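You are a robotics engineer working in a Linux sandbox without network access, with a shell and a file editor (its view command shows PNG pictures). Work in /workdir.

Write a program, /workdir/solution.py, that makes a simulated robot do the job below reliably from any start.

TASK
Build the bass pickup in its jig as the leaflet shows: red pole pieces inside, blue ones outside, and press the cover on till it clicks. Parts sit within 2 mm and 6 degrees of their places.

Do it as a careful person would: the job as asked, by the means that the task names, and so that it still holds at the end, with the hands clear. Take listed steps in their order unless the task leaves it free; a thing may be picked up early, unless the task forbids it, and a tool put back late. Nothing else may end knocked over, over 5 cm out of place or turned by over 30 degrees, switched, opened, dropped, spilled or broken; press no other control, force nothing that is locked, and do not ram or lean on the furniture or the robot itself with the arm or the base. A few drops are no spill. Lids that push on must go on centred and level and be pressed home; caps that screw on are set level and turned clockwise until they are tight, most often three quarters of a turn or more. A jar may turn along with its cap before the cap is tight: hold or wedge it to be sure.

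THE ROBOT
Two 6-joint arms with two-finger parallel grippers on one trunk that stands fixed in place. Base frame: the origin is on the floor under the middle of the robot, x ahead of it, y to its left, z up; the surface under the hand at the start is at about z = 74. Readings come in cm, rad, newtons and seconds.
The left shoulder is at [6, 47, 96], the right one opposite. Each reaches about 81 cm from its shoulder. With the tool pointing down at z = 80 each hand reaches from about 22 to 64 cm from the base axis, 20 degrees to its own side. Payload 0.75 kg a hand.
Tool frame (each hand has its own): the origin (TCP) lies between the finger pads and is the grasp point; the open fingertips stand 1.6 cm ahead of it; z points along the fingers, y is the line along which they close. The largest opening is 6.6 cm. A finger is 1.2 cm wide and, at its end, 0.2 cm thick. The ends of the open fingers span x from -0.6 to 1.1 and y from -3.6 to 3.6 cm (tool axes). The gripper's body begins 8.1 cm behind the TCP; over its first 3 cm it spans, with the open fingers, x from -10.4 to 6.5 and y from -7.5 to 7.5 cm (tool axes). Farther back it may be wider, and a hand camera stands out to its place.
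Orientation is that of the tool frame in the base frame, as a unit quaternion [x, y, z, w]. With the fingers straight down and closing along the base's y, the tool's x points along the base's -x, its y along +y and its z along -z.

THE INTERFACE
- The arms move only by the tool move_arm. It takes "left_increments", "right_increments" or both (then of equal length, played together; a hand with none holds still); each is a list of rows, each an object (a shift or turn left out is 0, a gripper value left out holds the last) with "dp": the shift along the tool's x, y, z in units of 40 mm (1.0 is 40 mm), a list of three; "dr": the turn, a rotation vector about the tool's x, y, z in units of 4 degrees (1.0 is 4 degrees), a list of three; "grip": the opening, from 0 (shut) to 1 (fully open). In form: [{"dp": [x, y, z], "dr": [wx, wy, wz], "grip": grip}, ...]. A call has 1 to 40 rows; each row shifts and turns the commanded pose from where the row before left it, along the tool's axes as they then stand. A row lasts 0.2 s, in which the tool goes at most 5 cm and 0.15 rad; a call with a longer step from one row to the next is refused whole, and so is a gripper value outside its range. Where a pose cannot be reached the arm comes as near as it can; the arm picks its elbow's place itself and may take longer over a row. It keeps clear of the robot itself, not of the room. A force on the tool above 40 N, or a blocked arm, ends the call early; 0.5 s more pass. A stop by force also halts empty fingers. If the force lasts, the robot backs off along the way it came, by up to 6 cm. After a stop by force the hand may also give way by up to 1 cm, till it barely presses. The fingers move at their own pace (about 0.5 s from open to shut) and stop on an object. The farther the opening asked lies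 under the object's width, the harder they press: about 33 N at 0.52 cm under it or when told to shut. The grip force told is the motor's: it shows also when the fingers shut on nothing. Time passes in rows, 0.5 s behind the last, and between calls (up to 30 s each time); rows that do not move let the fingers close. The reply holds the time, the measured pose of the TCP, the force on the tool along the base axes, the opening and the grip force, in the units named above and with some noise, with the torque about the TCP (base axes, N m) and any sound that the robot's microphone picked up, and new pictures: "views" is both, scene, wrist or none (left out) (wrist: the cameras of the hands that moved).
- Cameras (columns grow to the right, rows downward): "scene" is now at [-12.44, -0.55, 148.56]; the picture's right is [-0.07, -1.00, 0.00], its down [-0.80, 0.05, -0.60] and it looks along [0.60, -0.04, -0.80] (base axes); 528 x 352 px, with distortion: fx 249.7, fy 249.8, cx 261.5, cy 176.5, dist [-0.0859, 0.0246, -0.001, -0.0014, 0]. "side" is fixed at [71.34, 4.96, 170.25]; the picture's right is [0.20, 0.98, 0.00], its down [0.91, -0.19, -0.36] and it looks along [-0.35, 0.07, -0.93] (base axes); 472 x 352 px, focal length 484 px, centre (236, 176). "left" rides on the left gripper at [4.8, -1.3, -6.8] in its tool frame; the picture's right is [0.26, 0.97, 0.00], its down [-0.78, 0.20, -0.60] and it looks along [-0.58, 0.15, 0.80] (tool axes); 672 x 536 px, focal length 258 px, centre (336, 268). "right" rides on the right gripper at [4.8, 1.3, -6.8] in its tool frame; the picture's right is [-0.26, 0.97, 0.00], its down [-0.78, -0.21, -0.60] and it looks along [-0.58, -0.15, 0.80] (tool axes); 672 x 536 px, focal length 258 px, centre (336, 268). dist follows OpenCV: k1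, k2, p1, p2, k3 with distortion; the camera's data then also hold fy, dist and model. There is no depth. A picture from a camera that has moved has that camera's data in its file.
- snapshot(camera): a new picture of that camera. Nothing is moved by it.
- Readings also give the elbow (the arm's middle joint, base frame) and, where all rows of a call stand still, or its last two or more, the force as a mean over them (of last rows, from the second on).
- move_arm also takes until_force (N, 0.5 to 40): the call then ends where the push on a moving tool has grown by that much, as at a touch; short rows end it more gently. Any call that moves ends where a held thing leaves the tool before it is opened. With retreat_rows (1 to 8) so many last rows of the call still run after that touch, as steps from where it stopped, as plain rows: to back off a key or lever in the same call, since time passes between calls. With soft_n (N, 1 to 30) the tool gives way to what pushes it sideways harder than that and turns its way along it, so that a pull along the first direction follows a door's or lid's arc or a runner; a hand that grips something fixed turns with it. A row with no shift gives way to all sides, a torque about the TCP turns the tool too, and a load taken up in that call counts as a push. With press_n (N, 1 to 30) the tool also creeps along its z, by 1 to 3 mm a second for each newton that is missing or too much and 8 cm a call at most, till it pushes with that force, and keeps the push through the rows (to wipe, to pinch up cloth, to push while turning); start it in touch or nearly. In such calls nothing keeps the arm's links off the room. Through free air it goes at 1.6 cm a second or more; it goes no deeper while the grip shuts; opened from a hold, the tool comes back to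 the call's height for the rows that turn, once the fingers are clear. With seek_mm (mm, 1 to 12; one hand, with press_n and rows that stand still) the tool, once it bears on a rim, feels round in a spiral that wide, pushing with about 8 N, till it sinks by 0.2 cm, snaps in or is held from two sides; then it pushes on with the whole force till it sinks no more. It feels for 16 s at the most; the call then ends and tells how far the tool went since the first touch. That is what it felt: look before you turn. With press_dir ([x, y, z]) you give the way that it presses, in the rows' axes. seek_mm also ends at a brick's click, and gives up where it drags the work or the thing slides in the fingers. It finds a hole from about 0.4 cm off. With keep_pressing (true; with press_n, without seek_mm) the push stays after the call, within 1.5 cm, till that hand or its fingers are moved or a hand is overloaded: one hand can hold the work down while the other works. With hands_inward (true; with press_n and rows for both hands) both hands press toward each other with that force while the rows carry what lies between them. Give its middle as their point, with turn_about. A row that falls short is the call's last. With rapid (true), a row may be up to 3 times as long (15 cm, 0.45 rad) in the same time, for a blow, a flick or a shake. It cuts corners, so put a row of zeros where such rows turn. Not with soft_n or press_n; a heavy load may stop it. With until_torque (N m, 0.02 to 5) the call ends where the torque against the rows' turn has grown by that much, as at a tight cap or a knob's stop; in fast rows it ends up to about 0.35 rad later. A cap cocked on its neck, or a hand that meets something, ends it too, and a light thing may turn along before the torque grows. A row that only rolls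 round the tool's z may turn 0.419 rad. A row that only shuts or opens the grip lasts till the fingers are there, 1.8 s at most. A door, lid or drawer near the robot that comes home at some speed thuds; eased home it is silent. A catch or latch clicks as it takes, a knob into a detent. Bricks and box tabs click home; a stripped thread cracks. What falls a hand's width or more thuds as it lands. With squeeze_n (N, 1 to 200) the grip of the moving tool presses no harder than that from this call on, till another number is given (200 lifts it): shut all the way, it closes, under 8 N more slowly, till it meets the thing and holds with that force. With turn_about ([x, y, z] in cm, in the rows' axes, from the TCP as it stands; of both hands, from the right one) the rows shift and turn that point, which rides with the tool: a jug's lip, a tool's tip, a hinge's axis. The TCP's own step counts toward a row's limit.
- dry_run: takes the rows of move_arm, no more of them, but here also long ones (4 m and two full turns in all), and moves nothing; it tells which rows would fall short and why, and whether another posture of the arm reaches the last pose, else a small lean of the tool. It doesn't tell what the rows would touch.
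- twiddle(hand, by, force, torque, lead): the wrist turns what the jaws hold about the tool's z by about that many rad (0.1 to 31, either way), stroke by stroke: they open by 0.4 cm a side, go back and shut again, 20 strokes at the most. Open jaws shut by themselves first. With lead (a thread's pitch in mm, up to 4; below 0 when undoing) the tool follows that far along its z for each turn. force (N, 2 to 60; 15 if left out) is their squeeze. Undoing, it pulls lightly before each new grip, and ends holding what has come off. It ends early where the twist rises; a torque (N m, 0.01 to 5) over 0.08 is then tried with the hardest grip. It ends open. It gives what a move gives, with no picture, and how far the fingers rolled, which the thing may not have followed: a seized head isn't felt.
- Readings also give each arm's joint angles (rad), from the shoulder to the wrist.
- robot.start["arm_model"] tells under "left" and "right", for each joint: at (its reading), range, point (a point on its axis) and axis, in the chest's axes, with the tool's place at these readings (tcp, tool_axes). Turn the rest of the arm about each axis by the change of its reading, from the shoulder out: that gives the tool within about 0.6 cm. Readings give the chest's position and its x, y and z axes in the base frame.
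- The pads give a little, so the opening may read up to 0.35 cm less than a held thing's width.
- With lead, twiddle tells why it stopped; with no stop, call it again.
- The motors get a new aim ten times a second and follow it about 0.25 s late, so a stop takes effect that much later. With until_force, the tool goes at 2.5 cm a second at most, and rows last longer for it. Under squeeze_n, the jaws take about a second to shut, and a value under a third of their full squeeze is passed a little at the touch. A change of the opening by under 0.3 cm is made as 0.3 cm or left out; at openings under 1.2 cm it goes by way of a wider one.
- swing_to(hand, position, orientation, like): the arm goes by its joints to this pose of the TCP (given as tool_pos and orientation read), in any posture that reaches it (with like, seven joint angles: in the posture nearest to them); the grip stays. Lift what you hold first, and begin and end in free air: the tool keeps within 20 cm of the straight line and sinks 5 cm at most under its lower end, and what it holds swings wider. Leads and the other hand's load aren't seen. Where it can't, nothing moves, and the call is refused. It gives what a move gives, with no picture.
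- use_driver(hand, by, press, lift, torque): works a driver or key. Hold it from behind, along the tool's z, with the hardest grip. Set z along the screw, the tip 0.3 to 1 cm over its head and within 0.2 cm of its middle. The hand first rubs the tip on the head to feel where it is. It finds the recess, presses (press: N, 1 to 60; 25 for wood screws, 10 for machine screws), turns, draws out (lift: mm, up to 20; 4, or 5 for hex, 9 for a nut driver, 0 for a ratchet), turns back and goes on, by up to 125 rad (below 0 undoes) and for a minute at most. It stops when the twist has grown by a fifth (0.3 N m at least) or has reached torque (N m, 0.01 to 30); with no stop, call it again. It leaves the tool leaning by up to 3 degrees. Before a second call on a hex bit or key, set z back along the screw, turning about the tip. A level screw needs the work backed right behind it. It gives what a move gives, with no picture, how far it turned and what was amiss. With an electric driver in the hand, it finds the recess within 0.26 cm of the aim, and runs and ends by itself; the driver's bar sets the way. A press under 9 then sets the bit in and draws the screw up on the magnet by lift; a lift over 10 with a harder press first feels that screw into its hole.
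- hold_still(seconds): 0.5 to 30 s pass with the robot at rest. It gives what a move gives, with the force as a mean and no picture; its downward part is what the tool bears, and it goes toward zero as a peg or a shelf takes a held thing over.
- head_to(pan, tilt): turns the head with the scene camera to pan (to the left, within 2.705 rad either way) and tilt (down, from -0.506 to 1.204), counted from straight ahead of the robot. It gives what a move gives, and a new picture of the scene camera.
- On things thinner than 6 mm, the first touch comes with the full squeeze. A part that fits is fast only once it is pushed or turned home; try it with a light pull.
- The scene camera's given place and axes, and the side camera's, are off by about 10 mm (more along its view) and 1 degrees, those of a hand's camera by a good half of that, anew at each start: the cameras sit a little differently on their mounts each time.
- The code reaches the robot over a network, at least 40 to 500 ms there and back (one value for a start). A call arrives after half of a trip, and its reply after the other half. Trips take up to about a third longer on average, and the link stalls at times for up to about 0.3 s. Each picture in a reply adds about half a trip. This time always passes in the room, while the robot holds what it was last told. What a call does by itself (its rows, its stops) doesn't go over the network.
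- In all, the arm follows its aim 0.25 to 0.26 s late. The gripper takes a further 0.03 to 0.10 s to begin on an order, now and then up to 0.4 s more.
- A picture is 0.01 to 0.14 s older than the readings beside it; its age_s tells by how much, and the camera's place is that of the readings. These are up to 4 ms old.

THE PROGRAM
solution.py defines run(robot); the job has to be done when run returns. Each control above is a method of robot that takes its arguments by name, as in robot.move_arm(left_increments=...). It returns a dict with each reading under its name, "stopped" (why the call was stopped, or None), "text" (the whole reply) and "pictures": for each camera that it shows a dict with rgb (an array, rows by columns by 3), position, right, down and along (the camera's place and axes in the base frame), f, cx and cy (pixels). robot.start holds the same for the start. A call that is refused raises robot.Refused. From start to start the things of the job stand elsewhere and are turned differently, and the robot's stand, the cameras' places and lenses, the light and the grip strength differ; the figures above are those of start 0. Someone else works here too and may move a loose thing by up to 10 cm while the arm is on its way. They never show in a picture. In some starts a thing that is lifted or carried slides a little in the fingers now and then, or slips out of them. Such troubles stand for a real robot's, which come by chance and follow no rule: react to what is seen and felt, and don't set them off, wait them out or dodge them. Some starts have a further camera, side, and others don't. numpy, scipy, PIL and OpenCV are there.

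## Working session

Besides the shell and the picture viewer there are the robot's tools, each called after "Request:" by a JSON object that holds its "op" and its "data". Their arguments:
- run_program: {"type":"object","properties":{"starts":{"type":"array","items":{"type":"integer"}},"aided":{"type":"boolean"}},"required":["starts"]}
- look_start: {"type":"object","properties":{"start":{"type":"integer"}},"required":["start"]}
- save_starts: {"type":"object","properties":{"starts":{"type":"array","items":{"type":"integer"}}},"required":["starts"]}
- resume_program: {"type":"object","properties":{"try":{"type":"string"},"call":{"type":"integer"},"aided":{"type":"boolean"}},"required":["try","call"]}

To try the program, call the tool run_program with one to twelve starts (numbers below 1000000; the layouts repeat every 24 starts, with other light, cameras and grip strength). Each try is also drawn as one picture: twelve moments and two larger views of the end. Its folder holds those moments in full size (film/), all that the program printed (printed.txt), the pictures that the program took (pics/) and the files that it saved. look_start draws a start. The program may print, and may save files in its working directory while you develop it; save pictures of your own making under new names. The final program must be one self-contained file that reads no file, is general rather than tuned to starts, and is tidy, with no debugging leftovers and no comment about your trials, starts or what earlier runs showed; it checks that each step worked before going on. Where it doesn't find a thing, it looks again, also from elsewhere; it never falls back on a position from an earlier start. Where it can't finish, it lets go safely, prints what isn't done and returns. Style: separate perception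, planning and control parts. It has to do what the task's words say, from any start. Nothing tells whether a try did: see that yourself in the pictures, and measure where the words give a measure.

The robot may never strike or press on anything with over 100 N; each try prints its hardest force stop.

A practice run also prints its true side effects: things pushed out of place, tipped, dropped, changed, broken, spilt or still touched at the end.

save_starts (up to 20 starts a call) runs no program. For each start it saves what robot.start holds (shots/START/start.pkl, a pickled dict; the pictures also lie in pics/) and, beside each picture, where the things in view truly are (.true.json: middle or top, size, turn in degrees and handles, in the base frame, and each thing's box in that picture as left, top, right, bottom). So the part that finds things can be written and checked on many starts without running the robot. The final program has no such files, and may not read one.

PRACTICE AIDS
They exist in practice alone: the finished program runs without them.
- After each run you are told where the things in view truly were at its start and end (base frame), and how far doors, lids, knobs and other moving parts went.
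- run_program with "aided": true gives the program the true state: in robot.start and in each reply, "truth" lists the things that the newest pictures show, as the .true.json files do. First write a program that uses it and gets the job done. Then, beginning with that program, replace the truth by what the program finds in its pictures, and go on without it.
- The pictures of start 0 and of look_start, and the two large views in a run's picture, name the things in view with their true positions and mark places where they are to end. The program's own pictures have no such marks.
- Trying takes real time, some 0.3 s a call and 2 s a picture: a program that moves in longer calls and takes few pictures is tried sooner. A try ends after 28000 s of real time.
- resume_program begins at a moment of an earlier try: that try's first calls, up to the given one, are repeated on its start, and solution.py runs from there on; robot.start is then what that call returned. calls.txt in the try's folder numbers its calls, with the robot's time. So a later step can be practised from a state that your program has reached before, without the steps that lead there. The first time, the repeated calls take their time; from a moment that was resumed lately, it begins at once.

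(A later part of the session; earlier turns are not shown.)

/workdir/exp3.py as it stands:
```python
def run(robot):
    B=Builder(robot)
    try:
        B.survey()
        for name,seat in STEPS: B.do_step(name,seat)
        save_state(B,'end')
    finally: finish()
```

Request:
{"op": "run_program", "data": {"starts": [1], "aided": true}}

```text
start 1: the program crashed; ended at 593 s after 170 calls; force stops 0; side effects: pk cream is still touched; pk cream does not stay where it was left; picture: runs/022_start1/film.png
truly, at the start (base frame, cm): cream coil middle [57.0, -5.4, 74.6], turned -166.0 degrees; black coil middle [42.7, 5.3, 74.6], turned -32.0 degrees; tall red pole piece middle [46.0, 26.8, 75.0], turned 119.0 degrees; tall red pole piece middle [59.0, 13.8, 75.0], turned 132.0 degrees; tall red pole piece middle [62.4, 14.9, 75.0], turned 92.0 degrees; tall red pole piece middle [42.4, 15.2, 75.0], turned 145.0 degrees; short blue pole piece middle [29.3, 10.3, 74.9], turned -142.0 degrees; short blue pole piece middle [42.6, 42.7, 74.9], turned -43.0 degrees; short blue pole piece middle [36.0, 16.2, 74.9], turned -151.0 degrees; short blue pole piece middle [59.6, 27.6, 74.9], turned -18.0 degrees; pickup cover middle [52.4, -18.7, 74.9], turned -110.0 degrees; pickup baseplate middle [52.0, 10.0, 76.0], turned -90.0 degrees
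truly, at the end (base frame, cm): cream coil middle [51.2, 10.0, 79.6], turned -90.0 degrees; black coil middle [53.2, 10.0, 76.3], turned -90.0 degrees; tall red pole piece middle [46.0, 26.8, 75.0], turned 119.0 degrees; tall red pole piece middle [59.0, 13.8, 75.0], turned 132.0 degrees; tall red pole piece middle [62.4, 14.9, 75.0], turned 92.0 degrees; tall red pole piece middle [42.4, 15.2, 75.0], turned 145.0 degrees; short blue pole piece middle [29.3, 10.3, 74.9], turned -142.0 degrees; short blue pole piece middle [42.6, 42.7, 74.9], turned -43.0 degrees; pickup cover middle [52.4, -18.7, 74.9], turned -110.0 degrees; pickup baseplate middle [52.0, 10.0, 76.0], turned -90.0 degrees; pickup leaflet middle [78.3, 3.8, 87.3], turned -97.0 degrees; red scrap tray middle [46.0, -51.8, 75.4], turned -90.0 degrees; thumb nut middle [45.7, -67.2, 88.2], turned -90.0 degrees; silver-topped valve middle [45.7, -72.6, 81.1], turned -90.0 degrees; valve cage middle [45.7, -75.0, 82.6], turned -90.0 degrees; silver-topped valve middle [45.7, -77.4, 81.1], turned -90.0 degrees
the cream coil sits badly in the fingers
Traceback (most recent call last):
  File "solution.py", line 1756, in run
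    for name,seat in STEPS: B.do_step(name,seat)
                            ~~~~~~~~~^^^^^^^^^^^
  File "solution.py", line 1706, in <lambda>
    f=getattr(owner,name);setattr(owner,name,lambda *a,**k:w(f,*a,**k))
                                                           ~^^^^^^^^^^
  File "solution.py", line 1721, in _
    def _(f,B,name,seat): save_state(B,str(len(B.bench.fitted)));return f(B,name,seat)
                                                                        ~^^^^^^^^^^^^^
  File "solution.py", line 1645, in do_step
    self.insert(arm, pose((inv(bench.plate) @ carry.target)[:3, :3], seat[:3, 3]))
    ~~~~~~~~~~~^^^^^^^^^^^^^^^^^^^^^^^^^^^^^^^^^^^^^^^^^^^^^^^^^^^^^^^^^^^^^^^^^^^
  File "solution.py", line 1616, in insert
    raise Trouble(f"the {load.name} sits badly in the fingers")
<run_path>.Trouble: the cream coil sits badly in the fingers
```

```bash
cd /workdir; wc -l src/*.py devlib.py exp3.py; cat runs/022_start1/dev.txt | tail -80; ls runs/022_start1
```

```text
  139 src/a_geometry.py
  250 src/b_models.py
  183 src/c_fitting.py
  200 src/d_finding.py
   86 src/e_calibration.py
  128 src/f_bench.py
  304 src/g_planning.py
  176 src/h_control.py
  186 src/i_task.py
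   99 devlib.py
    7 exp3.py
 1758 total
cal left 9 [-0.00  0.40 -0.26  2.22  2.22 -1.79] [51.87 10.74 75.70] -89.4 [4 4 1 1 1 2 2 5 2]
cal right 9 [ 0.86 -0.09 -0.01 -0.72 -0.68  2.22] [51.70 10.47 75.70] -89.5 [1 1 1 6 3 3 5 1 2]
search 11 calls 62 81 missing [] covo(52.4,-18.2) crec(56.9,-4.9) redp(45.5,27.3) redp(42.1,15.6) blup(35.7,16.5) blac(42.5,5.7) blup(42.0,43.1) blup(28.9,10.5) redp(58.7,14.3) blup(59.2,28.1) redp(62.1,15.4) leaflet [69.16  5.96] rack [50.59 28.48]
checkpoint 0 call 81
PLAN 81 black coil [42.47  5.66] seat L lean -18 off 0.0 cost 1.0 span 48.5 55.4 (0.1s)
  lower 87 (0.0,) 10 n-0.3,0.0,1.7 p-0.4,0.3,0.5 p-0.6,0.3,-0.7
  grip 97 2.08
  held 102 [0.8 0.2 -0.5|0.1 0.9 0.3]
  plate True [-0.2 -0.2 0.0|0.0 -0.0 -0.1]
  lower 103 (np.float64(0.1), 0.9) 13 5.1,-0.7,21.4 n2.8,-1.0,18.7 n-0.2,-0.5,16.6 n-0.7,0.3,15.2 n-1.2,0.1,13.8 n-2.2,0.3,10.7 n-0.7,0.4,9.4 n-1.4,0.0,5.6 p-0.7,0.0,5.9 p-0.5,0.5,4.6 p-0.8,0.3,3.4 p-0.6,0.3,2.4 p-0.4,0.2,1.2
  plate True [-0.1 0.7 0.1|-0.5 -0.1 0.0]
  fitted 119 black coil [0.0 -0.0 0.1|-0.7 -0.0 -0.1]
checkpoint 1 call 119
PLAN 119 cream coil [56.86 -4.88] [38.00  0.00] R lean -30 off 0.0 cost 2.1 span 56.2 48.1 (2.5s)
  lower 126 (0.0,) 10 n0.4,0.4,0.5 p0.4,0.1,0.5 p0.4,0.1,0.4
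  grip 136 2.08
  held 141 [-1.4 -0.9 0.6|0.2 0.9 -0.3]
  lower 142 (-0.15,) 10 p0.5,0.2,0.0 p1.9,0.1,-0.1 n2.2,0.0,-0.1
PLAN 153 cream coil [38.12  0.18] seat L lean -15 off 0.0 cost 3.4 span 52.0 54.3 (1.0s)
  lower 160 (0.0,) 7 n-1.7,0.1,5.2 n-1.9,0.2,1.9 n-1.8,0.3,-0.6
  grip 167 2.08
  held 170 [-0.2 0.2 0.6|-0.3 1.0 -0.1]
  plate True [-0.3 0.2 -0.0|-0.1 -0.0 0.2]
calls.txt
dev.txt
film
film.png
log.pkl
pics
printed.txt
sheet.png
solution.py
state_0.pkl
state_1.pkl
```

```bash
cd /workdir; cat src/a_geometry.py src/b_models.py
```

```text
import copy
import functools
import itertools
from collections import Counter
from dataclasses import dataclass, field

import cv2
import numpy as np
from scipy.spatial import ConvexHull
from scipy.spatial.transform import Rotation

# ======================================================================================
# Geometry (cm, rad; poses are 4 x 4 matrices)
# ======================================================================================

UP = np.array([0.0, 0.0, 1.0])
DEG = np.pi / 180
inv, norm = np.linalg.inv, np.linalg.norm


def pose(rotation=None, position=(0, 0, 0)):
    T = np.eye(4)
    if rotation is not None:
        T[:3, :3] = rotation
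    T[:3, 3] = position
    return T


def shift(x=0.0, y=0.0, z=0.0):
    return pose(None, (x, y, z))


def rot_y(angle):
    c, s = np.cos(angle), np.sin(angle)
    return np.array([[c, 0, s], [0, 1, 0], [-s, 0, c]])


def rot_z(angle):
    c, s = np.cos(angle), np.sin(angle)
    return np.array([[c, -s, 0], [s, c, 0], [0, 0, 1]])


def twist(x):
    """The pose with shift x[:3] and rotation vector x[3:]."""
    return pose(cv2.Rodrigues(np.array(x[3:6], float))[0], x[:3])


def untwist(T):
    R = T[:3, :3]
    axis = np.array([R[2, 1] - R[1, 2], R[0, 2] - R[2, 0], R[1, 0] - R[0, 1]]) / 2
    sine, cosine = norm(axis), (np.trace(R) - 1) / 2
    if cosine < -0.9:
        return np.r_[T[:3, 3], Rotation.from_matrix(R).as_rotvec()]
    return np.r_[T[:3, 3], axis * (np.arctan2(sine, cosine) / sine if sine > 1e-12 else 1.0)]


def apply(T, points):
    return np.asarray(points) @ T[:3, :3].T + T[:3, 3]


def unit(v):
    return v / np.maximum(norm(v, axis=-1, keepdims=True), 1e-9)


def wrap(angle):
    return (angle + np.pi) % (2 * np.pi) - np.pi


def yaw_of(T):
    return np.arctan2(T[1, 0], T[0, 0])


def tilt_of(T):
    return np.arccos(np.clip(T[2, 2], -1, 1))


def hand_axes(heading, lean):
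    """Fingers down, closing axis level, tips swung by lean toward heading.

    With a positive lean the hand camera is underneath, with a negative one on top.
    """
    return rot_z(heading) @ rot_y(np.pi - lean)


def jacobian(function, x, step=1e-5):
    base = function(x)
    return base, np.array([(function(x + step * e) - base) / step for e in np.eye(len(x))]).T


class Chain:
    """Closed-form kinematics of one arm: waist, shoulder, elbow, roll, pitch, roll."""

    def __init__(self, start, side):
        model = start["arm_model"][side]
        chest = pose(Rotation.from_matrix(np.transpose(start["chest axes"])).as_matrix(),
                     start["chest position"])
        points, tcp = apply(chest, model["point"]), apply(chest, model["tcp"])
        self.shoulder, elbow, wrist = points[1], points[3], points[5]
        self.upper, self.fore = norm(elbow - self.shoulder), norm(wrist - elbow)
        self.hand = norm(tcp - wrist)
        self.crank = np.arccos((elbow - self.shoulder)[2] / self.upper) - model["at"][1]
        ranges = np.array(model["range"])[[0, 1, 3, 4, 5, 6]]
        self.low, self.high = ranges[:, 0] + 0.08, ranges[:, 1] - 0.08
        axes = Rotation.from_matrix(np.transpose(model["tool_axes"])).as_matrix()
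        self.at_start = chest @ pose(axes, model["tcp"])

    def joints_at(self, q):
        """Elbow, wrist centre and tool pose."""
        out = np.array([np.cos(q[0]), np.sin(q[0]), 0.0])
        a, b = q[1] + self.crank, q[1] + q[2]
        elbow = self.shoulder + self.upper * (np.sin(a) * out + np.cos(a) * UP)
        wrist = elbow + self.fore * (np.sin(b) * out + np.cos(b) * UP)
        R = rot_z(q[0]) @ rot_y(b) @ rot_z(q[3]) @ rot_y(q[4]) @ rot_z(q[5])
        return elbow, wrist, pose(R, wrist + self.hand * R[:, 2])

    def forward(self, q):
        return self.joints_at(q)[2]

    def span(self, T):
        """Distance from the shoulder to the wrist centre."""
        return norm(T[:3, 3] - self.hand * T[:3, 2] - self.shoulder)

    def inverse(self, T):
        """Elbow-up joint angles; beyond reach, those of the stretched arm."""
        d = T[:3, 3] - self.hand * T[:3, 2] - self.shoulder
        cosine = (d @ d - self.upper ** 2 - self.fore ** 2) / (2 * self.upper * self.fore)
        bend = np.arccos(np.clip(cosine, -1, 1))
        a = np.arctan2(norm(d[:2]), d[2]) - np.arctan2(self.fore * np.sin(bend),
                                                       self.upper + self.fore * np.cos(bend))
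        waist = np.arctan2(d[1], d[0])
        W = (rot_z(waist) @ rot_y(a + bend)).T @ T[:3, :3]
        return np.array([waist, a - self.crank, bend + self.crank, np.arctan2(W[1, 2], W[0, 2]),
                         np.arccos(np.clip(W[2, 2], -1, 1)), np.arctan2(W[2, 1], -W[2, 0])])

    def gravity_levers(self, q):
        """Relative gravity load on the shoulder and the elbow."""
        fore = np.sin(q[1] + q[2])
        return 0.6 * np.sin(q[1] + self.crank) + 0.4 * fore, fore


# ======================================================================================
# What the things look like
# ======================================================================================

TABLE_Z = 74.0
WORK_AREA = np.array([[18.0, -48.0], [76.0, 58.0]])
PLATE_TOP = 1.7                     # above the table
HOLE_X = (-2.85, -0.95, 0.95, 2.85)
ROW_Y = 1.14                        # each coil's distance from the middle of the plate
PIN_X, PIN_HEIGHT = 1.9, 0.9

# Weights that turn a colour into one signed channel; ANY takes every change of colour.
ANY, BRIGHT, YELLOW = (0, 0, 0), (0.33, 0.34, 0.33), (0.5, 0.5, -1)
RED, BLUE = (0.6, -1.1, 0.5), (-0.7, -0.3, 1)


class Solid:
    """A convex body."""

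    def __init__(self, corners, planes=None):
        self.corners = np.asarray(corners, float)
        if planes is None:
            planes = np.unique(ConvexHull(self.corners).equations.round(6), axis=0)
        self.planes = planes

    @classmethod
    def box(cls, x, y, z):
        return cls(list(itertools.product(x, y, z)))

    def outline(self, step):
        """Points along the edges."""
        touching = (abs(self.corners @ self.planes[:, :3].T + self.planes[:, 3]) < 1e-3) * 1
        return np.vstack([np.linspace(a, b, int(norm(b - a) / step) + 2) for a, b in
                          self.corners[np.argwhere(np.triu(touching @ touching.T, 1) > 1)]])

    def moved(self, T):
        normals = self.planes[:, :3] @ T[:3, :3].T
        return Solid(apply(T, self.corners),
                     np.c_[normals, self.planes[:, 3] - normals @ T[:3, 3]])

    def distance(self, points):
        """Signed distance, a little short near corners."""
        return (points @ self.planes[:, :3].T + self.planes[:, 3]).max(axis=-1)

    def hides(self, eye, points, margin):
        """Which lines of sight pass through the body, grown by margin."""
        start = self.planes[:, :3] @ eye + self.planes[:, 3] - margin
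        slope = (points - eye) @ self.planes[:, :3].T
        t = -start / np.where(abs(slope) < 1e-9, 1e-9, slope)
        enter = np.where(slope < 0, t, 0).max(axis=1)
        leave = np.where(slope >= 0, t, 1).min(axis=1)
        return enter < leave


@dataclass
class Edges:
    """Points on visible edges, the edges' directions, the way out of the face, a colour."""
    points: np.ndarray
    tangents: np.ndarray
    outward: np.ndarray
    colour: np.ndarray
    group: np.ndarray

    @classmethod
    def of(cls, points, tangents, outward, colour=ANY, group=0):
        rows = [np.broadcast_to(np.asarray(a, float), np.shape(points))
                for a in (points, tangents, outward, colour)]
        return cls(*rows, np.full(len(points), group))

    @classmethod
    def level(cls, curve, z, colour=ANY, group=0):
        points, normals = curve
        return cls.of(points + z * UP, np.cross(UP, normals), normals, colour, group)

    @classmethod
    def line(cls, a, b, outward, colour=ANY, group=0, step=0.1):
        a, b = np.asarray(a, float), np.asarray(b, float)
        count = max(1, round(norm(b - a) / step))
        points = a + (b - a) * (np.arange(count)[:, None] + 0.5) / count
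        return cls.of(points, unit(b - a), outward, colour, group)

    def __add__(self, other):
        return Edges(*(np.concatenate([a, b])
                       for a, b in zip(vars(self).values(), vars(other).values())))

    def __getitem__(self, keep):
        return Edges(*(a[keep] for a in vars(self).values()))

    def moved(self, T):
        R = T[:3, :3].T
        return Edges(apply(T, self.points), self.tangents @ R, self.outward @ R, self.colour,
                     self.group)

    def facing(self, eye):
        return np.sum((eye - self.points) * self.outward, axis=1) > 0


def circle(radius, count, x=0.0, y=0.0):
    angles = (np.arange(count) + 0.5) * 2 * np.pi / count
    normals = np.c_[np.cos(angles), np.sin(angles), np.zeros(count)]
    return normals * radius + (x, y, 0), normals


def rounded_box(length, width, radius, count):
    """Evenly spaced points, with normals, round a rectangle with rounded corners."""
    a, b = length / 2 - radius, width / 2 - radius
    arc = np.pi / 2 * radius
    s = (np.arange(count // 4) + 0.5) / (count // 4) * (b + arc + a)
    angle = np.clip((s - b) / radius, 0, np.pi / 2)
    normals = np.c_[np.cos(angle), np.sin(angle), 0 * s]
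    points = np.c_[a - np.maximum(s - b - arc, 0), np.minimum(s, b), 0 * s] + radius * normals
    mirrors = [(sx, sy, 1) for sx in (1, -1) for sy in (1, -1)]
    return np.vstack([points * m for m in mirrors]), np.vstack([normals * m for m in mirrors])


OUTLINE, HOLES, FOOT = 0, 1, 2      # groups of edges


class Slab:
    """A flat part with holes. Its origin is the middle of its foot, x is its long axis."""

    def __init__(self, length, width, height, corner, holes=(), colour=ANY, foot=True):
        self.length, self.width, self.height, self.foot = length, width, height, foot
        self.rim = rounded_box(length, width, corner, 160)
        self.top = Edges.level(self.rim, height, colour, OUTLINE)
        for x, y, radius in holes:
            ring = circle(radius, 20 if radius > 0.3 else 8, x, y)
            self.top += Edges.level(ring, height, ANY, HOLES)
        rim = self.rim[0][np.r_[True, np.any(np.diff(self.rim[1], axis=0) != 0, axis=1)]]
        self.solid = Solid(np.vstack([rim, rim + height * UP]))

    def edges(self, eye):
        if not self.foot:
            return self.top
        foot = Edges.level(self.rim, 0.0, ANY, FOOT)[::2]
        return self.top + foot[np.sum(unit(eye - foot.points) * foot.outward, axis=1) > 0.2]


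class Rod:
    """A pole piece: a steel cylinder, painted from a band upward. Its origin is its foot."""

    def __init__(self, height, band, colour, radius=0.46):
        self.height, self.band, self.colour, self.radius = height, band, colour, radius
        self.length = self.width = 2 * radius
        self.ring = circle(radius, 36)
        rim = self.ring[0][::3]
        self.solid = Solid(np.vstack([rim, rim + height * UP]))
        self.paint = Solid(np.vstack([rim + band * UP, rim + height * UP]))
        self.middle = (band + height) / 2 * UP

    def edges(self, eye):
        top = Edges.level(self.ring, self.height, self.colour, OUTLINE)
        band = Edges.level(self.ring, self.band, self.colour, OUTLINE)
        foot = Edges.level(self.ring, 0.0, ANY, FOOT)
        near = top.facing(eye)
        top.outward = unit(top.outward + UP)
        band.outward = unit(band.outward - UP)
        edges = top[~near if eye[2] > self.height else near] + band[near] + foot[near]
        reach = norm(eye[:2])
        if reach > 1.5 * self.radius:
            for side in (1, -1):
                normal = rot_z(np.arctan2(eye[1], eye[0])
                               + side * np.arccos(self.radius / reach))[:, 0]
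                low, mid, high = (normal * self.radius + z * UP
                                  for z in (0.05, self.band, self.height - 0.05))
                edges += Edges.line(mid, high, normal, self.colour, OUTLINE, 0.08)
                edges += Edges.line(low, mid, normal, ANY, FOOT, 0.12)
        return edges


class Tent:
    """The leaflet. Its origin is the middle of its printed face's foot, y points behind it."""

    def __init__(self, length, depth, height):
        self.length, self.height = length, height
        a, ridge = np.array([length / 2, 0, 0]), np.array([0, depth / 2, height])
        self.solid = Solid([end + p for end in (a, -a) for p in (0, ridge, (0, depth, 0))])
        self.foot = Edges.line(-a, a, -unit(ridge), BRIGHT, FOOT, 1.0)
        self.sides = (Edges.line(a, a + ridge, unit(a), BRIGHT, OUTLINE, 1.0)
                      + Edges.line(-a, ridge - a, -unit(a), BRIGHT, OUTLINE, 1.0))

    def edges(self, eye):
        return self.foot + self.sides


class Assembly:
    """The baseplate and the parts on it, as one shape in the plate's axes."""

    def __init__(self, parts):
        self.parts, self.height = parts, 0.0

    def edges(self, eye):
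        edges = PLATE.top
        for part in self.parts:
            edges = edges[~part.solid.hides(eye, edges.points, 0.07)]
        for part in self.parts:
            if isinstance(part.shape, Slab):
                own = part.shape.top.moved(part.T)
                for other in self.parts:
                    if other is not part:
                        own = own[~other.solid.hides(eye, own.points, 0.07)]
                edges += own
        return edges


LEAFLET = Tent(42.0, 19.3, 26.5)
RACK = Slab(15.4, 8.0, 0.9, 0.1)
JIG = [Solid.box((-7.1, 7.1), (-4.4, 4.4), (-PLATE_TOP, -0.35)),      # round the plate's top
       Solid.box((-5.8, 5.8), (-3.7, 3.7), (-PLATE_TOP, 0.05))]
PLATE = Slab(9.6, 5.4, 0.0001, 0.4, colour=YELLOW, foot=False)
COIL = Slab(8.4, 2.17, 1.27, 1.084,
            [(x, 0, 0.475) for x in HOLE_X] + [(x, 0, 0.16) for x in (-PIN_X, PIN_X)])
COVER = Slab(8.91, 4.94, 1.72, 0.52, [(x, y, 0.535) for x in HOLE_X for y in (-ROW_Y, ROW_Y)])
SHAPES = {"black coil": COIL, "cream coil": COIL, "cover": COVER,
          "red pole": Rod(2.08, 1.16, RED), "blue pole": Rod(1.86, 0.95, BLUE)}

# The leaflet's steps: each part and its seat in the plate's axes, whose y points to the leaflet.
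STEPS = ([("black coil", shift(0, ROW_Y)), ("cream coil", shift(0, -ROW_Y))]
         + [(name, shift(x, y)) for name, columns in (("red pole", HOLE_X[1:3]),
                                                      ("blue pole", HOLE_X[::3]))
            for y in (ROW_Y, -ROW_Y) for x in columns]
         + [("cover", shift())])

# The hand, in tool axes. A finger is given by sections (z, least x, greatest x, thickness).
FULL_OPENING, PAD_GIVE = 6.6, 0.35
TIP, TIP_HALF_WIDTH = np.array([0.35, 0.0, 1.65]), 0.53      # the middle of the fingers' ends
FINGER_SECTIONS = ((1.65, -0.18, 0.88, 0.2), (-1.8, -1.9, 1.5, 1.9), (-3.2, -2.8, 2.75, 2.45),
                   (-6.9, -2.4, 2.4, 2.45))


def finger_piece(lower, upper, side):
    return Solid([(x, side * t, z) for z, x0, x1, thickness in (lower, upper)
                  for x in (x0, x1) for t in (0, thickness)])


FINGER_PIECES = [(side, finger_piece(lower, upper, side)) for side in (1, -1)
                 for lower, upper in zip(FINGER_SECTIONS, FINGER_SECTIONS[1:])]
HAND_BODY = [Solid.box((-2.4, 3.2), (-7.6, 7.6), (-9.4, -6.8)),
             Solid.box((-3.8, 2.4), (-3.2, 3.2), (-23.0, -9.0)),
             Solid([(x, y, z) for x, z in ((5.9, -6.6), (6.7, -7.9), (5.1, -9.1), (4.4, -7.2))
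                    for y in (-2.5, 2.5)]),
             Solid([(x, y, z) for x, z in ((-10.3, -8.7), (-11.4, -11), (-7.4, -13.2), (-3.8, -11))
                    for y in (-2.6, 2.6)])]


@functools.lru_cache(64)
def finger_solids(opening):
    return [piece.moved(shift(y=side * opening / 2)) for side, piece in FINGER_PIECES]
```

```bash
cd /workdir; cat src/c_fitting.py src/d_finding.py
```

```text
# ======================================================================================
# Perception: fitting models to pictures
# ======================================================================================


def on_table(points, margin=0.0):
    """Which points lie over the part of the table where the work is."""
    flat = np.asarray(points)[..., :2]
    return np.all((flat > WORK_AREA[0] - margin) & (flat < WORK_AREA[1] + margin), axis=-1)


def camera_pose(picture):
    axes = np.transpose([picture["right"], picture["down"], picture["along"]])
    return pose(Rotation.from_matrix(axes).as_matrix(), picture["position"])


class Camera:
    """A hand camera at pose T, with the bodies that stand before its lens."""

    def __init__(self, picture, T, screens=()):
        self.T, self.screens, self.f = T, list(screens), picture["f"]
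        self.centre = np.array([picture["cx"], picture["cy"]]) - 0.5
        self.size = np.array(picture["rgb"].shape[1::-1])

    @property
    def eye(self):
        return self.T[:3, 3]

    def project(self, points):
        local = (np.asarray(points) - self.eye) @ self.T[:3, :3]
        return local[..., :2] / np.maximum(local[..., 2:], 1e-3) * self.f + self.centre

    def rays(self, pixels):
        flat = (np.asarray(pixels, float) - self.centre) / self.f
        return np.concatenate([flat, np.ones_like(flat[..., :1])], -1) @ self.T[:3, :3].T

    def at_height(self, pixels, z):
        rays = self.rays(pixels)
        return self.eye + rays * (z - self.eye[2]) / np.minimum(rays[..., 2:], -1e-3)

    def sees(self, points, screens=(), margin=0.08):
        pixels = self.project(points)
        seen = np.all((pixels > 3) & (pixels < self.size - 4), axis=1)
        for solid in itertools.chain(self.screens, screens):
            seen &= ~solid.hides(self.eye, points, margin)
        return seen

    def silhouette(self, solids, grow=0):
        """Pixels covered by the solids."""
        mask = np.zeros(self.size[::-1], np.uint8)
        for solid in solids:
            corners = solid.corners
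            depth = (corners - self.eye) @ self.T[:3, 2] - 0.3
            cuts = [corners[i] + (corners[j] - corners[i]) * depth[i] / (depth[i] - depth[j])
                    for i in np.flatnonzero(depth > 0) for j in np.flatnonzero(depth <= 0)]
            points = np.array(list(corners[depth > 0]) + cuts)
            if len(points) >= 3:
                hull = cv2.convexHull(np.clip(self.project(points), -2e4, 2e4).astype(np.int32))
                cv2.fillConvexPoly(mask, hull, 1)
        return cv2.dilate(mask, np.ones((2 * grow + 1,) * 2, np.uint8)) > 0


class View(Camera):
    """A picture, with its colours scaled so that the table is a neutral grey of 120."""

    def __init__(self, picture, T, screens=()):
        super().__init__(picture, T, screens)
        self.picture = picture
        self.open = ~self.silhouette(self.screens, 3)
        pixels = np.argwhere(self.open)[::23, ::-1]
        table = pixels[on_table(self.at_height(pixels, TABLE_Z), -8.0)]
        columns, rows = (table if len(table) > 300 else pixels).T
        rgb = picture["rgb"].astype(np.float32)
        self.rgb = rgb * (120 / np.median(rgb[rows, columns], axis=0).clip(20))
        fine = (self.rgb - cv2.GaussianBlur(self.rgb, (0, 0), 1.5)).mean(axis=2)
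        self.grain = max(0.7, 1.5 * float(np.median(abs(fine[rows, columns]))))
        self.hsv = cv2.cvtColor(cv2.GaussianBlur(self.rgb, (0, 0), 0.8), cv2.COLOR_RGB2HSV)


def sample(image, pixels):
    flat = pixels.reshape(-1, 2).astype(np.float32)
    grid = np.zeros((len(flat) // 1000 + 1, 1000, 2), np.float32)
    grid.reshape(-1, 2)[:len(flat)] = flat
    values = cv2.remap(image, grid, None, cv2.INTER_CUBIC, borderMode=cv2.BORDER_REPLICATE)
    return values.reshape((-1,) + image.shape[2:])[:len(flat)].reshape(
        pixels.shape[:-1] + image.shape[2:])


def in_picture(view, edges):
    """The edges' pixels and their outward normals there."""
    pixels = view.project(edges.points)
    along = unit(view.project(edges.points + 0.01 * edges.tangents) - pixels)
    normals = along[:, ::-1] * (1, -1)
    out = view.project(edges.points + 0.01 * edges.outward) - pixels
    return pixels, normals * np.where(np.sum(normals * out, axis=1) < 0, -1, 1)[:, None]


def contrast(inner, outer, colour):
    """The step from inner to outer, in each edge's own channel."""
    step = inner - outer
    return np.where(colour.any(axis=-1), np.sum(step * colour, axis=-1), norm(step, axis=-1) / 1.7)


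def search_edges(view, edges, reach):
    """Looks across each edge for the nearest clear step: pixels, normals and trust."""
    pixels, normals = in_picture(view, edges)
    offsets = np.arange(-reach - 1.25, reach + 1.3, 0.25)
    lines = pixels[:, None] + offsets[:, None] * normals[:, None]
    along = (normals[:, ::-1] * (1, -1))[:, None]
    profile = sum(sample(view.rgb, lines + k * along) for k in (-0.9, 0, 0.9)) / 3
    steps = contrast(profile[:, :-8], profile[:, 8:], edges.colour[:, None])
    before, here, after = steps[:, :-2], steps[:, 1:-1], steps[:, 2:]
    offsets = offsets[5:-5]
    clear = np.maximum(here - 2.0 * view.grain, 0) * (here >= before) * (here > after)
    best = np.argmax(np.sqrt(clear) * np.exp(-(offsets / reach) ** 2), axis=1)
    a, b, c, clear = (v[np.arange(len(best)), best] for v in (before, here, after, clear))
    found = offsets[best] + 0.125 * np.clip((a - c) / np.minimum(a - 2 * b + c, -1e-6), -1, 1)
    return pixels + found[:, None] * normals, normals, clear / (clear + 2.5 * view.grain)


@dataclass
class Fit:
    T: np.ndarray
    x: np.ndarray = None
    information: np.ndarray = None      # what the pictures tell about x
    matched: np.ndarray = field(default_factory=lambda: np.zeros(3))    # by group of edges
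    shown: np.ndarray = field(default_factory=lambda: np.zeros(3))

    def support(self, *groups):
        """The share of the visible edges that were found where the model has them."""
        groups = list(groups or (OUTLINE, HOLES, FOOT))
        return self.matched[groups].sum() / max(self.shown[groups].sum(), 12)


def fit_model(views, shape, place, spread, reaches=(6, 4, 3, 2, 2), screens=(), x=None):
    """Finds the x for which the shape, posed at place(x), lies on the pictures' edges.

    spread is how far each element of x is expected to be from zero.
    """
    spread = np.asarray(spread, float)
    x = np.zeros(len(spread)) if x is None else np.array(x, float)
    for reach in reaches:
        T, found = place(x), []
        for view in views:
            edges = shape.edges(apply(inv(T), view.eye))
            edges = edges[view.sees(apply(T, edges.points), screens)]
            if len(edges.points):
                found.append((view, edges, *search_edges(view, edges.moved(T), reach)))
        if not found:
            return Fit(T, x, np.zeros((len(x), len(x))))

        def misses(x):
            T = place(x)
            return np.concatenate([np.sum((view.project(apply(T, edges.points)) - pixels) * normals,
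                                          axis=1) for view, edges, pixels, normals, _ in found])

        trust = np.concatenate([item[4] for item in found])
        miss, J = jacobian(misses, x)
        step = np.zeros(len(x))
        for scale in np.array([0.6, 0.3, 0.2, 0.2]) * reach:
            weight = trust / (1 + ((miss + J @ step) / scale) ** 2) ** 2 / 0.5 ** 2
            information = J.T @ (J * weight[:, None])
            step = -np.linalg.solve(information + np.diag(spread ** -2),
                                    J.T @ (weight * miss) + x / spread ** 2)
        x = x + step
    groups = np.concatenate([item[1].group for item in found])
    matched = np.minimum(1.5 * trust, 1) * np.exp(-(misses(x) / 1.0) ** 4)
    return Fit(place(x), x, information, np.bincount(groups, matched, 3),
               np.bincount(groups, None, 3).astype(float))


def turned_about(T, point, x):
    """T, turned by x[3:] about a point and shifted by x[:3], all in the outer frame."""
    return pose(None, point) @ twist(x) @ pose(None, -np.asarray(point)) @ T


def fit_free(views, shape, T, shifts, turns, **options):
    """Fits all six freedoms, along and about the base axes, with these spreads."""
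    middle = apply(T, shape.height * UP)
    return fit_model(views, shape, lambda x: turned_about(T, middle, x), np.r_[shifts, turns],
                     **options)


# ======================================================================================
# Perception: finding things
# ======================================================================================

# Hue (degrees, from and to) and least saturation.
TINTS = {"red pole": (340, 371, 0.38), "blue pole": (200, 245, 0.3), "brass": (37, 60, 0.33),
         "wood": (20, 37, 0.25)}


@dataclass(eq=False)
class Thing:
    name: str
    T: np.ndarray
    seen_from: float = np.inf       # the distance of the camera that measured it
    moves: int = 0                  # how often it has been set down elsewhere

    @property
    def shape(self):
        return SHAPES[self.name]

    @property
    def solid(self):
        return self.shape.solid.moved(self.T)

    @property
    def is_pole(self):
        return isinstance(self.shape, Rod)

    @property
    def is_lying(self):
        return tilt_of(self.T) > 45 * DEG

    @property
    def middle(self):
        return apply(self.T, self.shape.middle if self.is_pole else self.shape.height * UP)

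    def moved(self, T):
        return Thing(self.name, T @ self.T, moves=self.moves)


def tinted(view, tint):
    """The pixels that have this tint."""
    low, high, least = TINTS[tint]
    hue, saturation, value = np.moveaxis(view.hsv, 2, 0)
    return (((hue - low) % 360 < high - low) & (saturation > least) & (saturation * value > 18)
            & view.open)


def blobs(mask, least):
    """The pixels of each connected patch."""
    count, labels, stats, _ = cv2.connectedComponentsWithStats(mask.astype(np.uint8))
    for label, (x, y, width, height, area) in enumerate(stats):
        if label and area >= least:
            yield np.argwhere(labels[y:y + height, x:x + width] == label)[:, ::-1] + (x, y)


def box_round(points):
    """Pose, length and width of the smallest rectangle round level points."""
    (x, y), (a, b), angle = cv2.minAreaRect(points[:, :2].astype(np.float32))
    yaw = angle * DEG + (np.pi / 2 if b > a else 0)
    return pose(rot_z(yaw), (x, y, points[0, 2])), max(a, b), min(a, b)


def turned_like(T, other):
    """T or T turned half round, whichever is more like the other pose."""
    return T if T[:3, 0] @ other[:3, 0] >= 0 else T @ pose(rot_z(np.pi))


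def find_plate(view, expected=None):
    """The fit of the bare baseplate, in its own axes, or None."""
    guesses = [] if expected is None else [expected]
    for pixels in blobs(tinted(view, "brass"), 300):
        T, length, width = box_round(view.at_height(pixels, TABLE_Z + PLATE_TOP))
        if on_table(T[:3, 3]) and 7.5 < length < 12 and 4.2 < width < 7:
            guesses.append(turned_like(T, pose(rot_z(-np.pi / 2))))
    fits = []
    for guess in guesses:
        fit = fit_model([view], PLATE, lambda x: guess @ twist(x), [2] * 3 + [0.1] * 3,
                        (14, 10, 7, 5, 3, 2, 2, 2))
        near = expected is None or norm((fit.T - expected)[:3, 3]) < 6
        if near and fit.matched.sum() > 95 and fit.support() > 0.75 and tilt_of(fit.T) < 12 * DEG:
            fits.append(fit)
    return max(fits, key=lambda fit: fit.matched.sum(), default=None)


def find_rack(views, screens):
    """The pose of the wooden rack, or None."""
    points = [view.at_height(pixels, TABLE_Z + RACK.height) for view in views
              for pixels in blobs(tinted(view, "wood") & ~view.silhouette(screens, 3), 400)]
    boxes = [box_round(p) for p in points if on_table(p).all()]
    boxes = [(abs(length - RACK.length) + 2 * abs(width - RACK.width), T)
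             for T, length, width in boxes]
    misfit, T = min(boxes, key=lambda box: box[0], default=(np.inf, None))
    return T @ shift(z=-RACK.height) if misfit < 3 else None


def step_score(view, edges, poses):
    """For each pose, how much of the edges lies on steps from light inside to dark outside."""
    grey = np.log(cv2.GaussianBlur(view.rgb.mean(axis=2), (0, 0), 1.0) + 20)
    grey[~view.open] = np.nan
    grey[[0, -1]] = grey[:, [0, -1]] = np.nan
    inner, outer = (sample(grey, view.project(
        (edges.points + side * edges.outward) @ poses[:, :3, :3].transpose(0, 2, 1)
        + poses[:, None, :3, 3])) for side in (-0.35, 0.35))
    return np.nan_to_num(np.clip(inner - outer, -0.15, 0.15) / 0.15).sum(axis=1)


def find_leaflet(views, jig):
    """The pose of the leaflet that stands behind the jig, or None."""
    poses = np.array([jig @ pose(rot_z(turn * DEG)) @ shift(along, behind, -PLATE_TOP)
                      for turn in range(-25, 26, 2) for behind in np.arange(5, 28, 0.4)
                      for along in (-15, 0, 15)])
    T = poses[np.argmax(sum(step_score(view, LEAFLET.foot, poses) for view in views))]
    poses = np.array([T @ shift(along) for along in np.arange(-25, 25, 0.3)])
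    T = poses[np.argmax(sum(step_score(view, LEAFLET.edges(None), poses) for view in views))]
    fit = fit_model(views, LEAFLET, lambda x: T @ pose(rot_z(x[2]), (x[0], x[1], 0)), (1, 1, 0.05))
    return fit.T if fit.matched[FOOT] > 15 and fit.support(FOOT) > 0.4 else None


def paint_overlap(view, name, T, screens=()):
    """How well a pole's paint and the pixels of its colour cover each other, from 0 to 1."""
    shown = ~view.silhouette(screens) & view.open
    paint = SHAPES[name].paint.moved(T)
    inside, near = view.silhouette([paint]) & shown, view.silhouette([paint], 4) & shown
    colour = tinted(view, name)
    return np.sum(colour & inside) / max(np.sum(inside | colour & near), 1)


def spot_poles(view, screens):
    """Poles by their paint, each taken to stand on the table."""
    shown = ~view.silhouette(screens, 2)
    for name in ("red pole", "blue pole"):
        rod = SHAPES[name]
        for pixels in blobs(tinted(view, name) & shown, 12):
            T = pose(None, view.at_height(pixels.mean(axis=0), TABLE_Z + rod.middle[2]) - rod.middle)
            outline = view.project(apply(T, rod.paint.corners)).astype(np.float32)
            area = cv2.contourArea(cv2.convexHull(outline))
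            compact = len(pixels) > 0.75 * cv2.contourArea(cv2.convexHull(pixels))
            if on_table(T[:3, 3]) and compact and area > 25 and 0.5 < len(pixels) / area < 2.0:
                yield Thing(name, T)


def edge_field(view, z, scale, screens):
    """The edges of the picture laid out flat at height z, as doubled-angle vectors."""
    fine = 2 * scale
    xs, ys = (np.arange(low * fine, high * fine) / fine + 0.5 / fine for low, high in WORK_AREA.T)
    points = np.stack(np.broadcast_arrays(xs[None], ys[:, None], z), axis=-1)
    pixels = view.project(points).astype(np.float32)
    flat = cv2.remap(np.log(cv2.GaussianBlur(view.rgb, (0, 0), 0.7) + 20), pixels, None,
                     cv2.INTER_LINEAR)
    shown = cv2.remap((view.open & ~view.silhouette(screens, 2)).astype(np.uint8), pixels, None,
                      cv2.INTER_NEAREST)
    shown &= norm(points - view.eye, axis=-1) < 55
    flat, shown = (cv2.resize(a, None, fx=0.5, fy=0.5, interpolation=cv2.INTER_AREA)
                   for a in (flat, cv2.erode(shown, np.ones((7, 7), np.uint8))))
    gx, gy = (cv2.Sobel(flat, -1, *order) / 8 for order in ((1, 0), (0, 1)))
    doubled = np.stack([np.mean(gx * gx - gy * gy, axis=2), np.mean(2 * gx * gy, axis=2)], axis=-1)
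    return doubled / (norm(doubled, axis=-1, keepdims=True) + 0.04 ** 2) * shown[..., None]


def match_slab(view, slab, screens, scale=5):
    """Rough poses at which the slab's top face matches the picture's edges."""
    field_ = edge_field(view, TABLE_Z + slab.height, scale, screens).astype(np.float32)
    half = int(5.5 * scale)
    field_ = cv2.copyMakeBorder(field_, *[half] * 4, cv2.BORDER_CONSTANT)
    yaws, scores = np.arange(36) * 5 * DEG, []
    for yaw in yaws:
        edges = slab.top.moved(pose(rot_z(yaw)))
        angle = 2 * np.arctan2(edges.outward[:, 1], edges.outward[:, 0])
        template = np.zeros((2 * half + 1, 2 * half + 1, 2), np.float32)
        column, row = np.rint(edges.points[:, :2] * scale + half).astype(int).T
        np.add.at(template, (row, column), np.c_[np.cos(angle), np.sin(angle)] / len(angle))
        scores.append(cv2.matchTemplate(field_, template, cv2.TM_CCORR))
    best, turn = np.max(scores, axis=0), np.argmax(scores, axis=0)
    peaks = np.argwhere((best > 0.3) & (best == cv2.dilate(best, np.ones((5, 5), np.uint8))))
    for row, column in sorted(peaks, key=lambda peak: -best[tuple(peak)])[:8]:
        x, y = WORK_AREA[0] + (np.array([column, row]) + 0.5) / scale
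        yield pose(rot_z(yaws[turn[row, column]]), (x, y, TABLE_Z))


def coil_colour(view, T, screens):
    points = apply(T, [(x, y, COIL.height) for x in np.linspace(-3, 3, 13) for y in (-0.8, 0.8)])
    red, _, blue = np.median(sample(view.rgb, view.project(points[view.sees(points, screens)])), 0)
    return "cream coil" if red > 1.1 * blue and red > 90 else "black coil"


def spot_slabs(view, screens):
    """Coils and the cover that lie on the table."""
    fits = [(slab, fit_free([view], slab, T, (0.4, 0.4, 0.15), (0.01, 0.01, 0.08), screens=screens,
                            reaches=(5, 3, 2, 2)))
            for slab in (COVER, COIL) for T in match_slab(view, slab, screens)]
    found = []
    for slab, fit in sorted(fits, key=lambda item: -item[1].matched.sum()):
        whole = fit.shown[[OUTLINE, HOLES]].sum() > 0.65 * len(slab.top.points)
        if whole and fit.support(OUTLINE) > 0.6 and fit.support(HOLES) > 0.5:
            thing = Thing("cover" if slab is COVER else coil_colour(view, fit.T, screens), fit.T)
            if all(other.solid.distance(thing.middle - 0.5 * UP) > 0.5 for other in found):
                found.append(thing)
    return found
```

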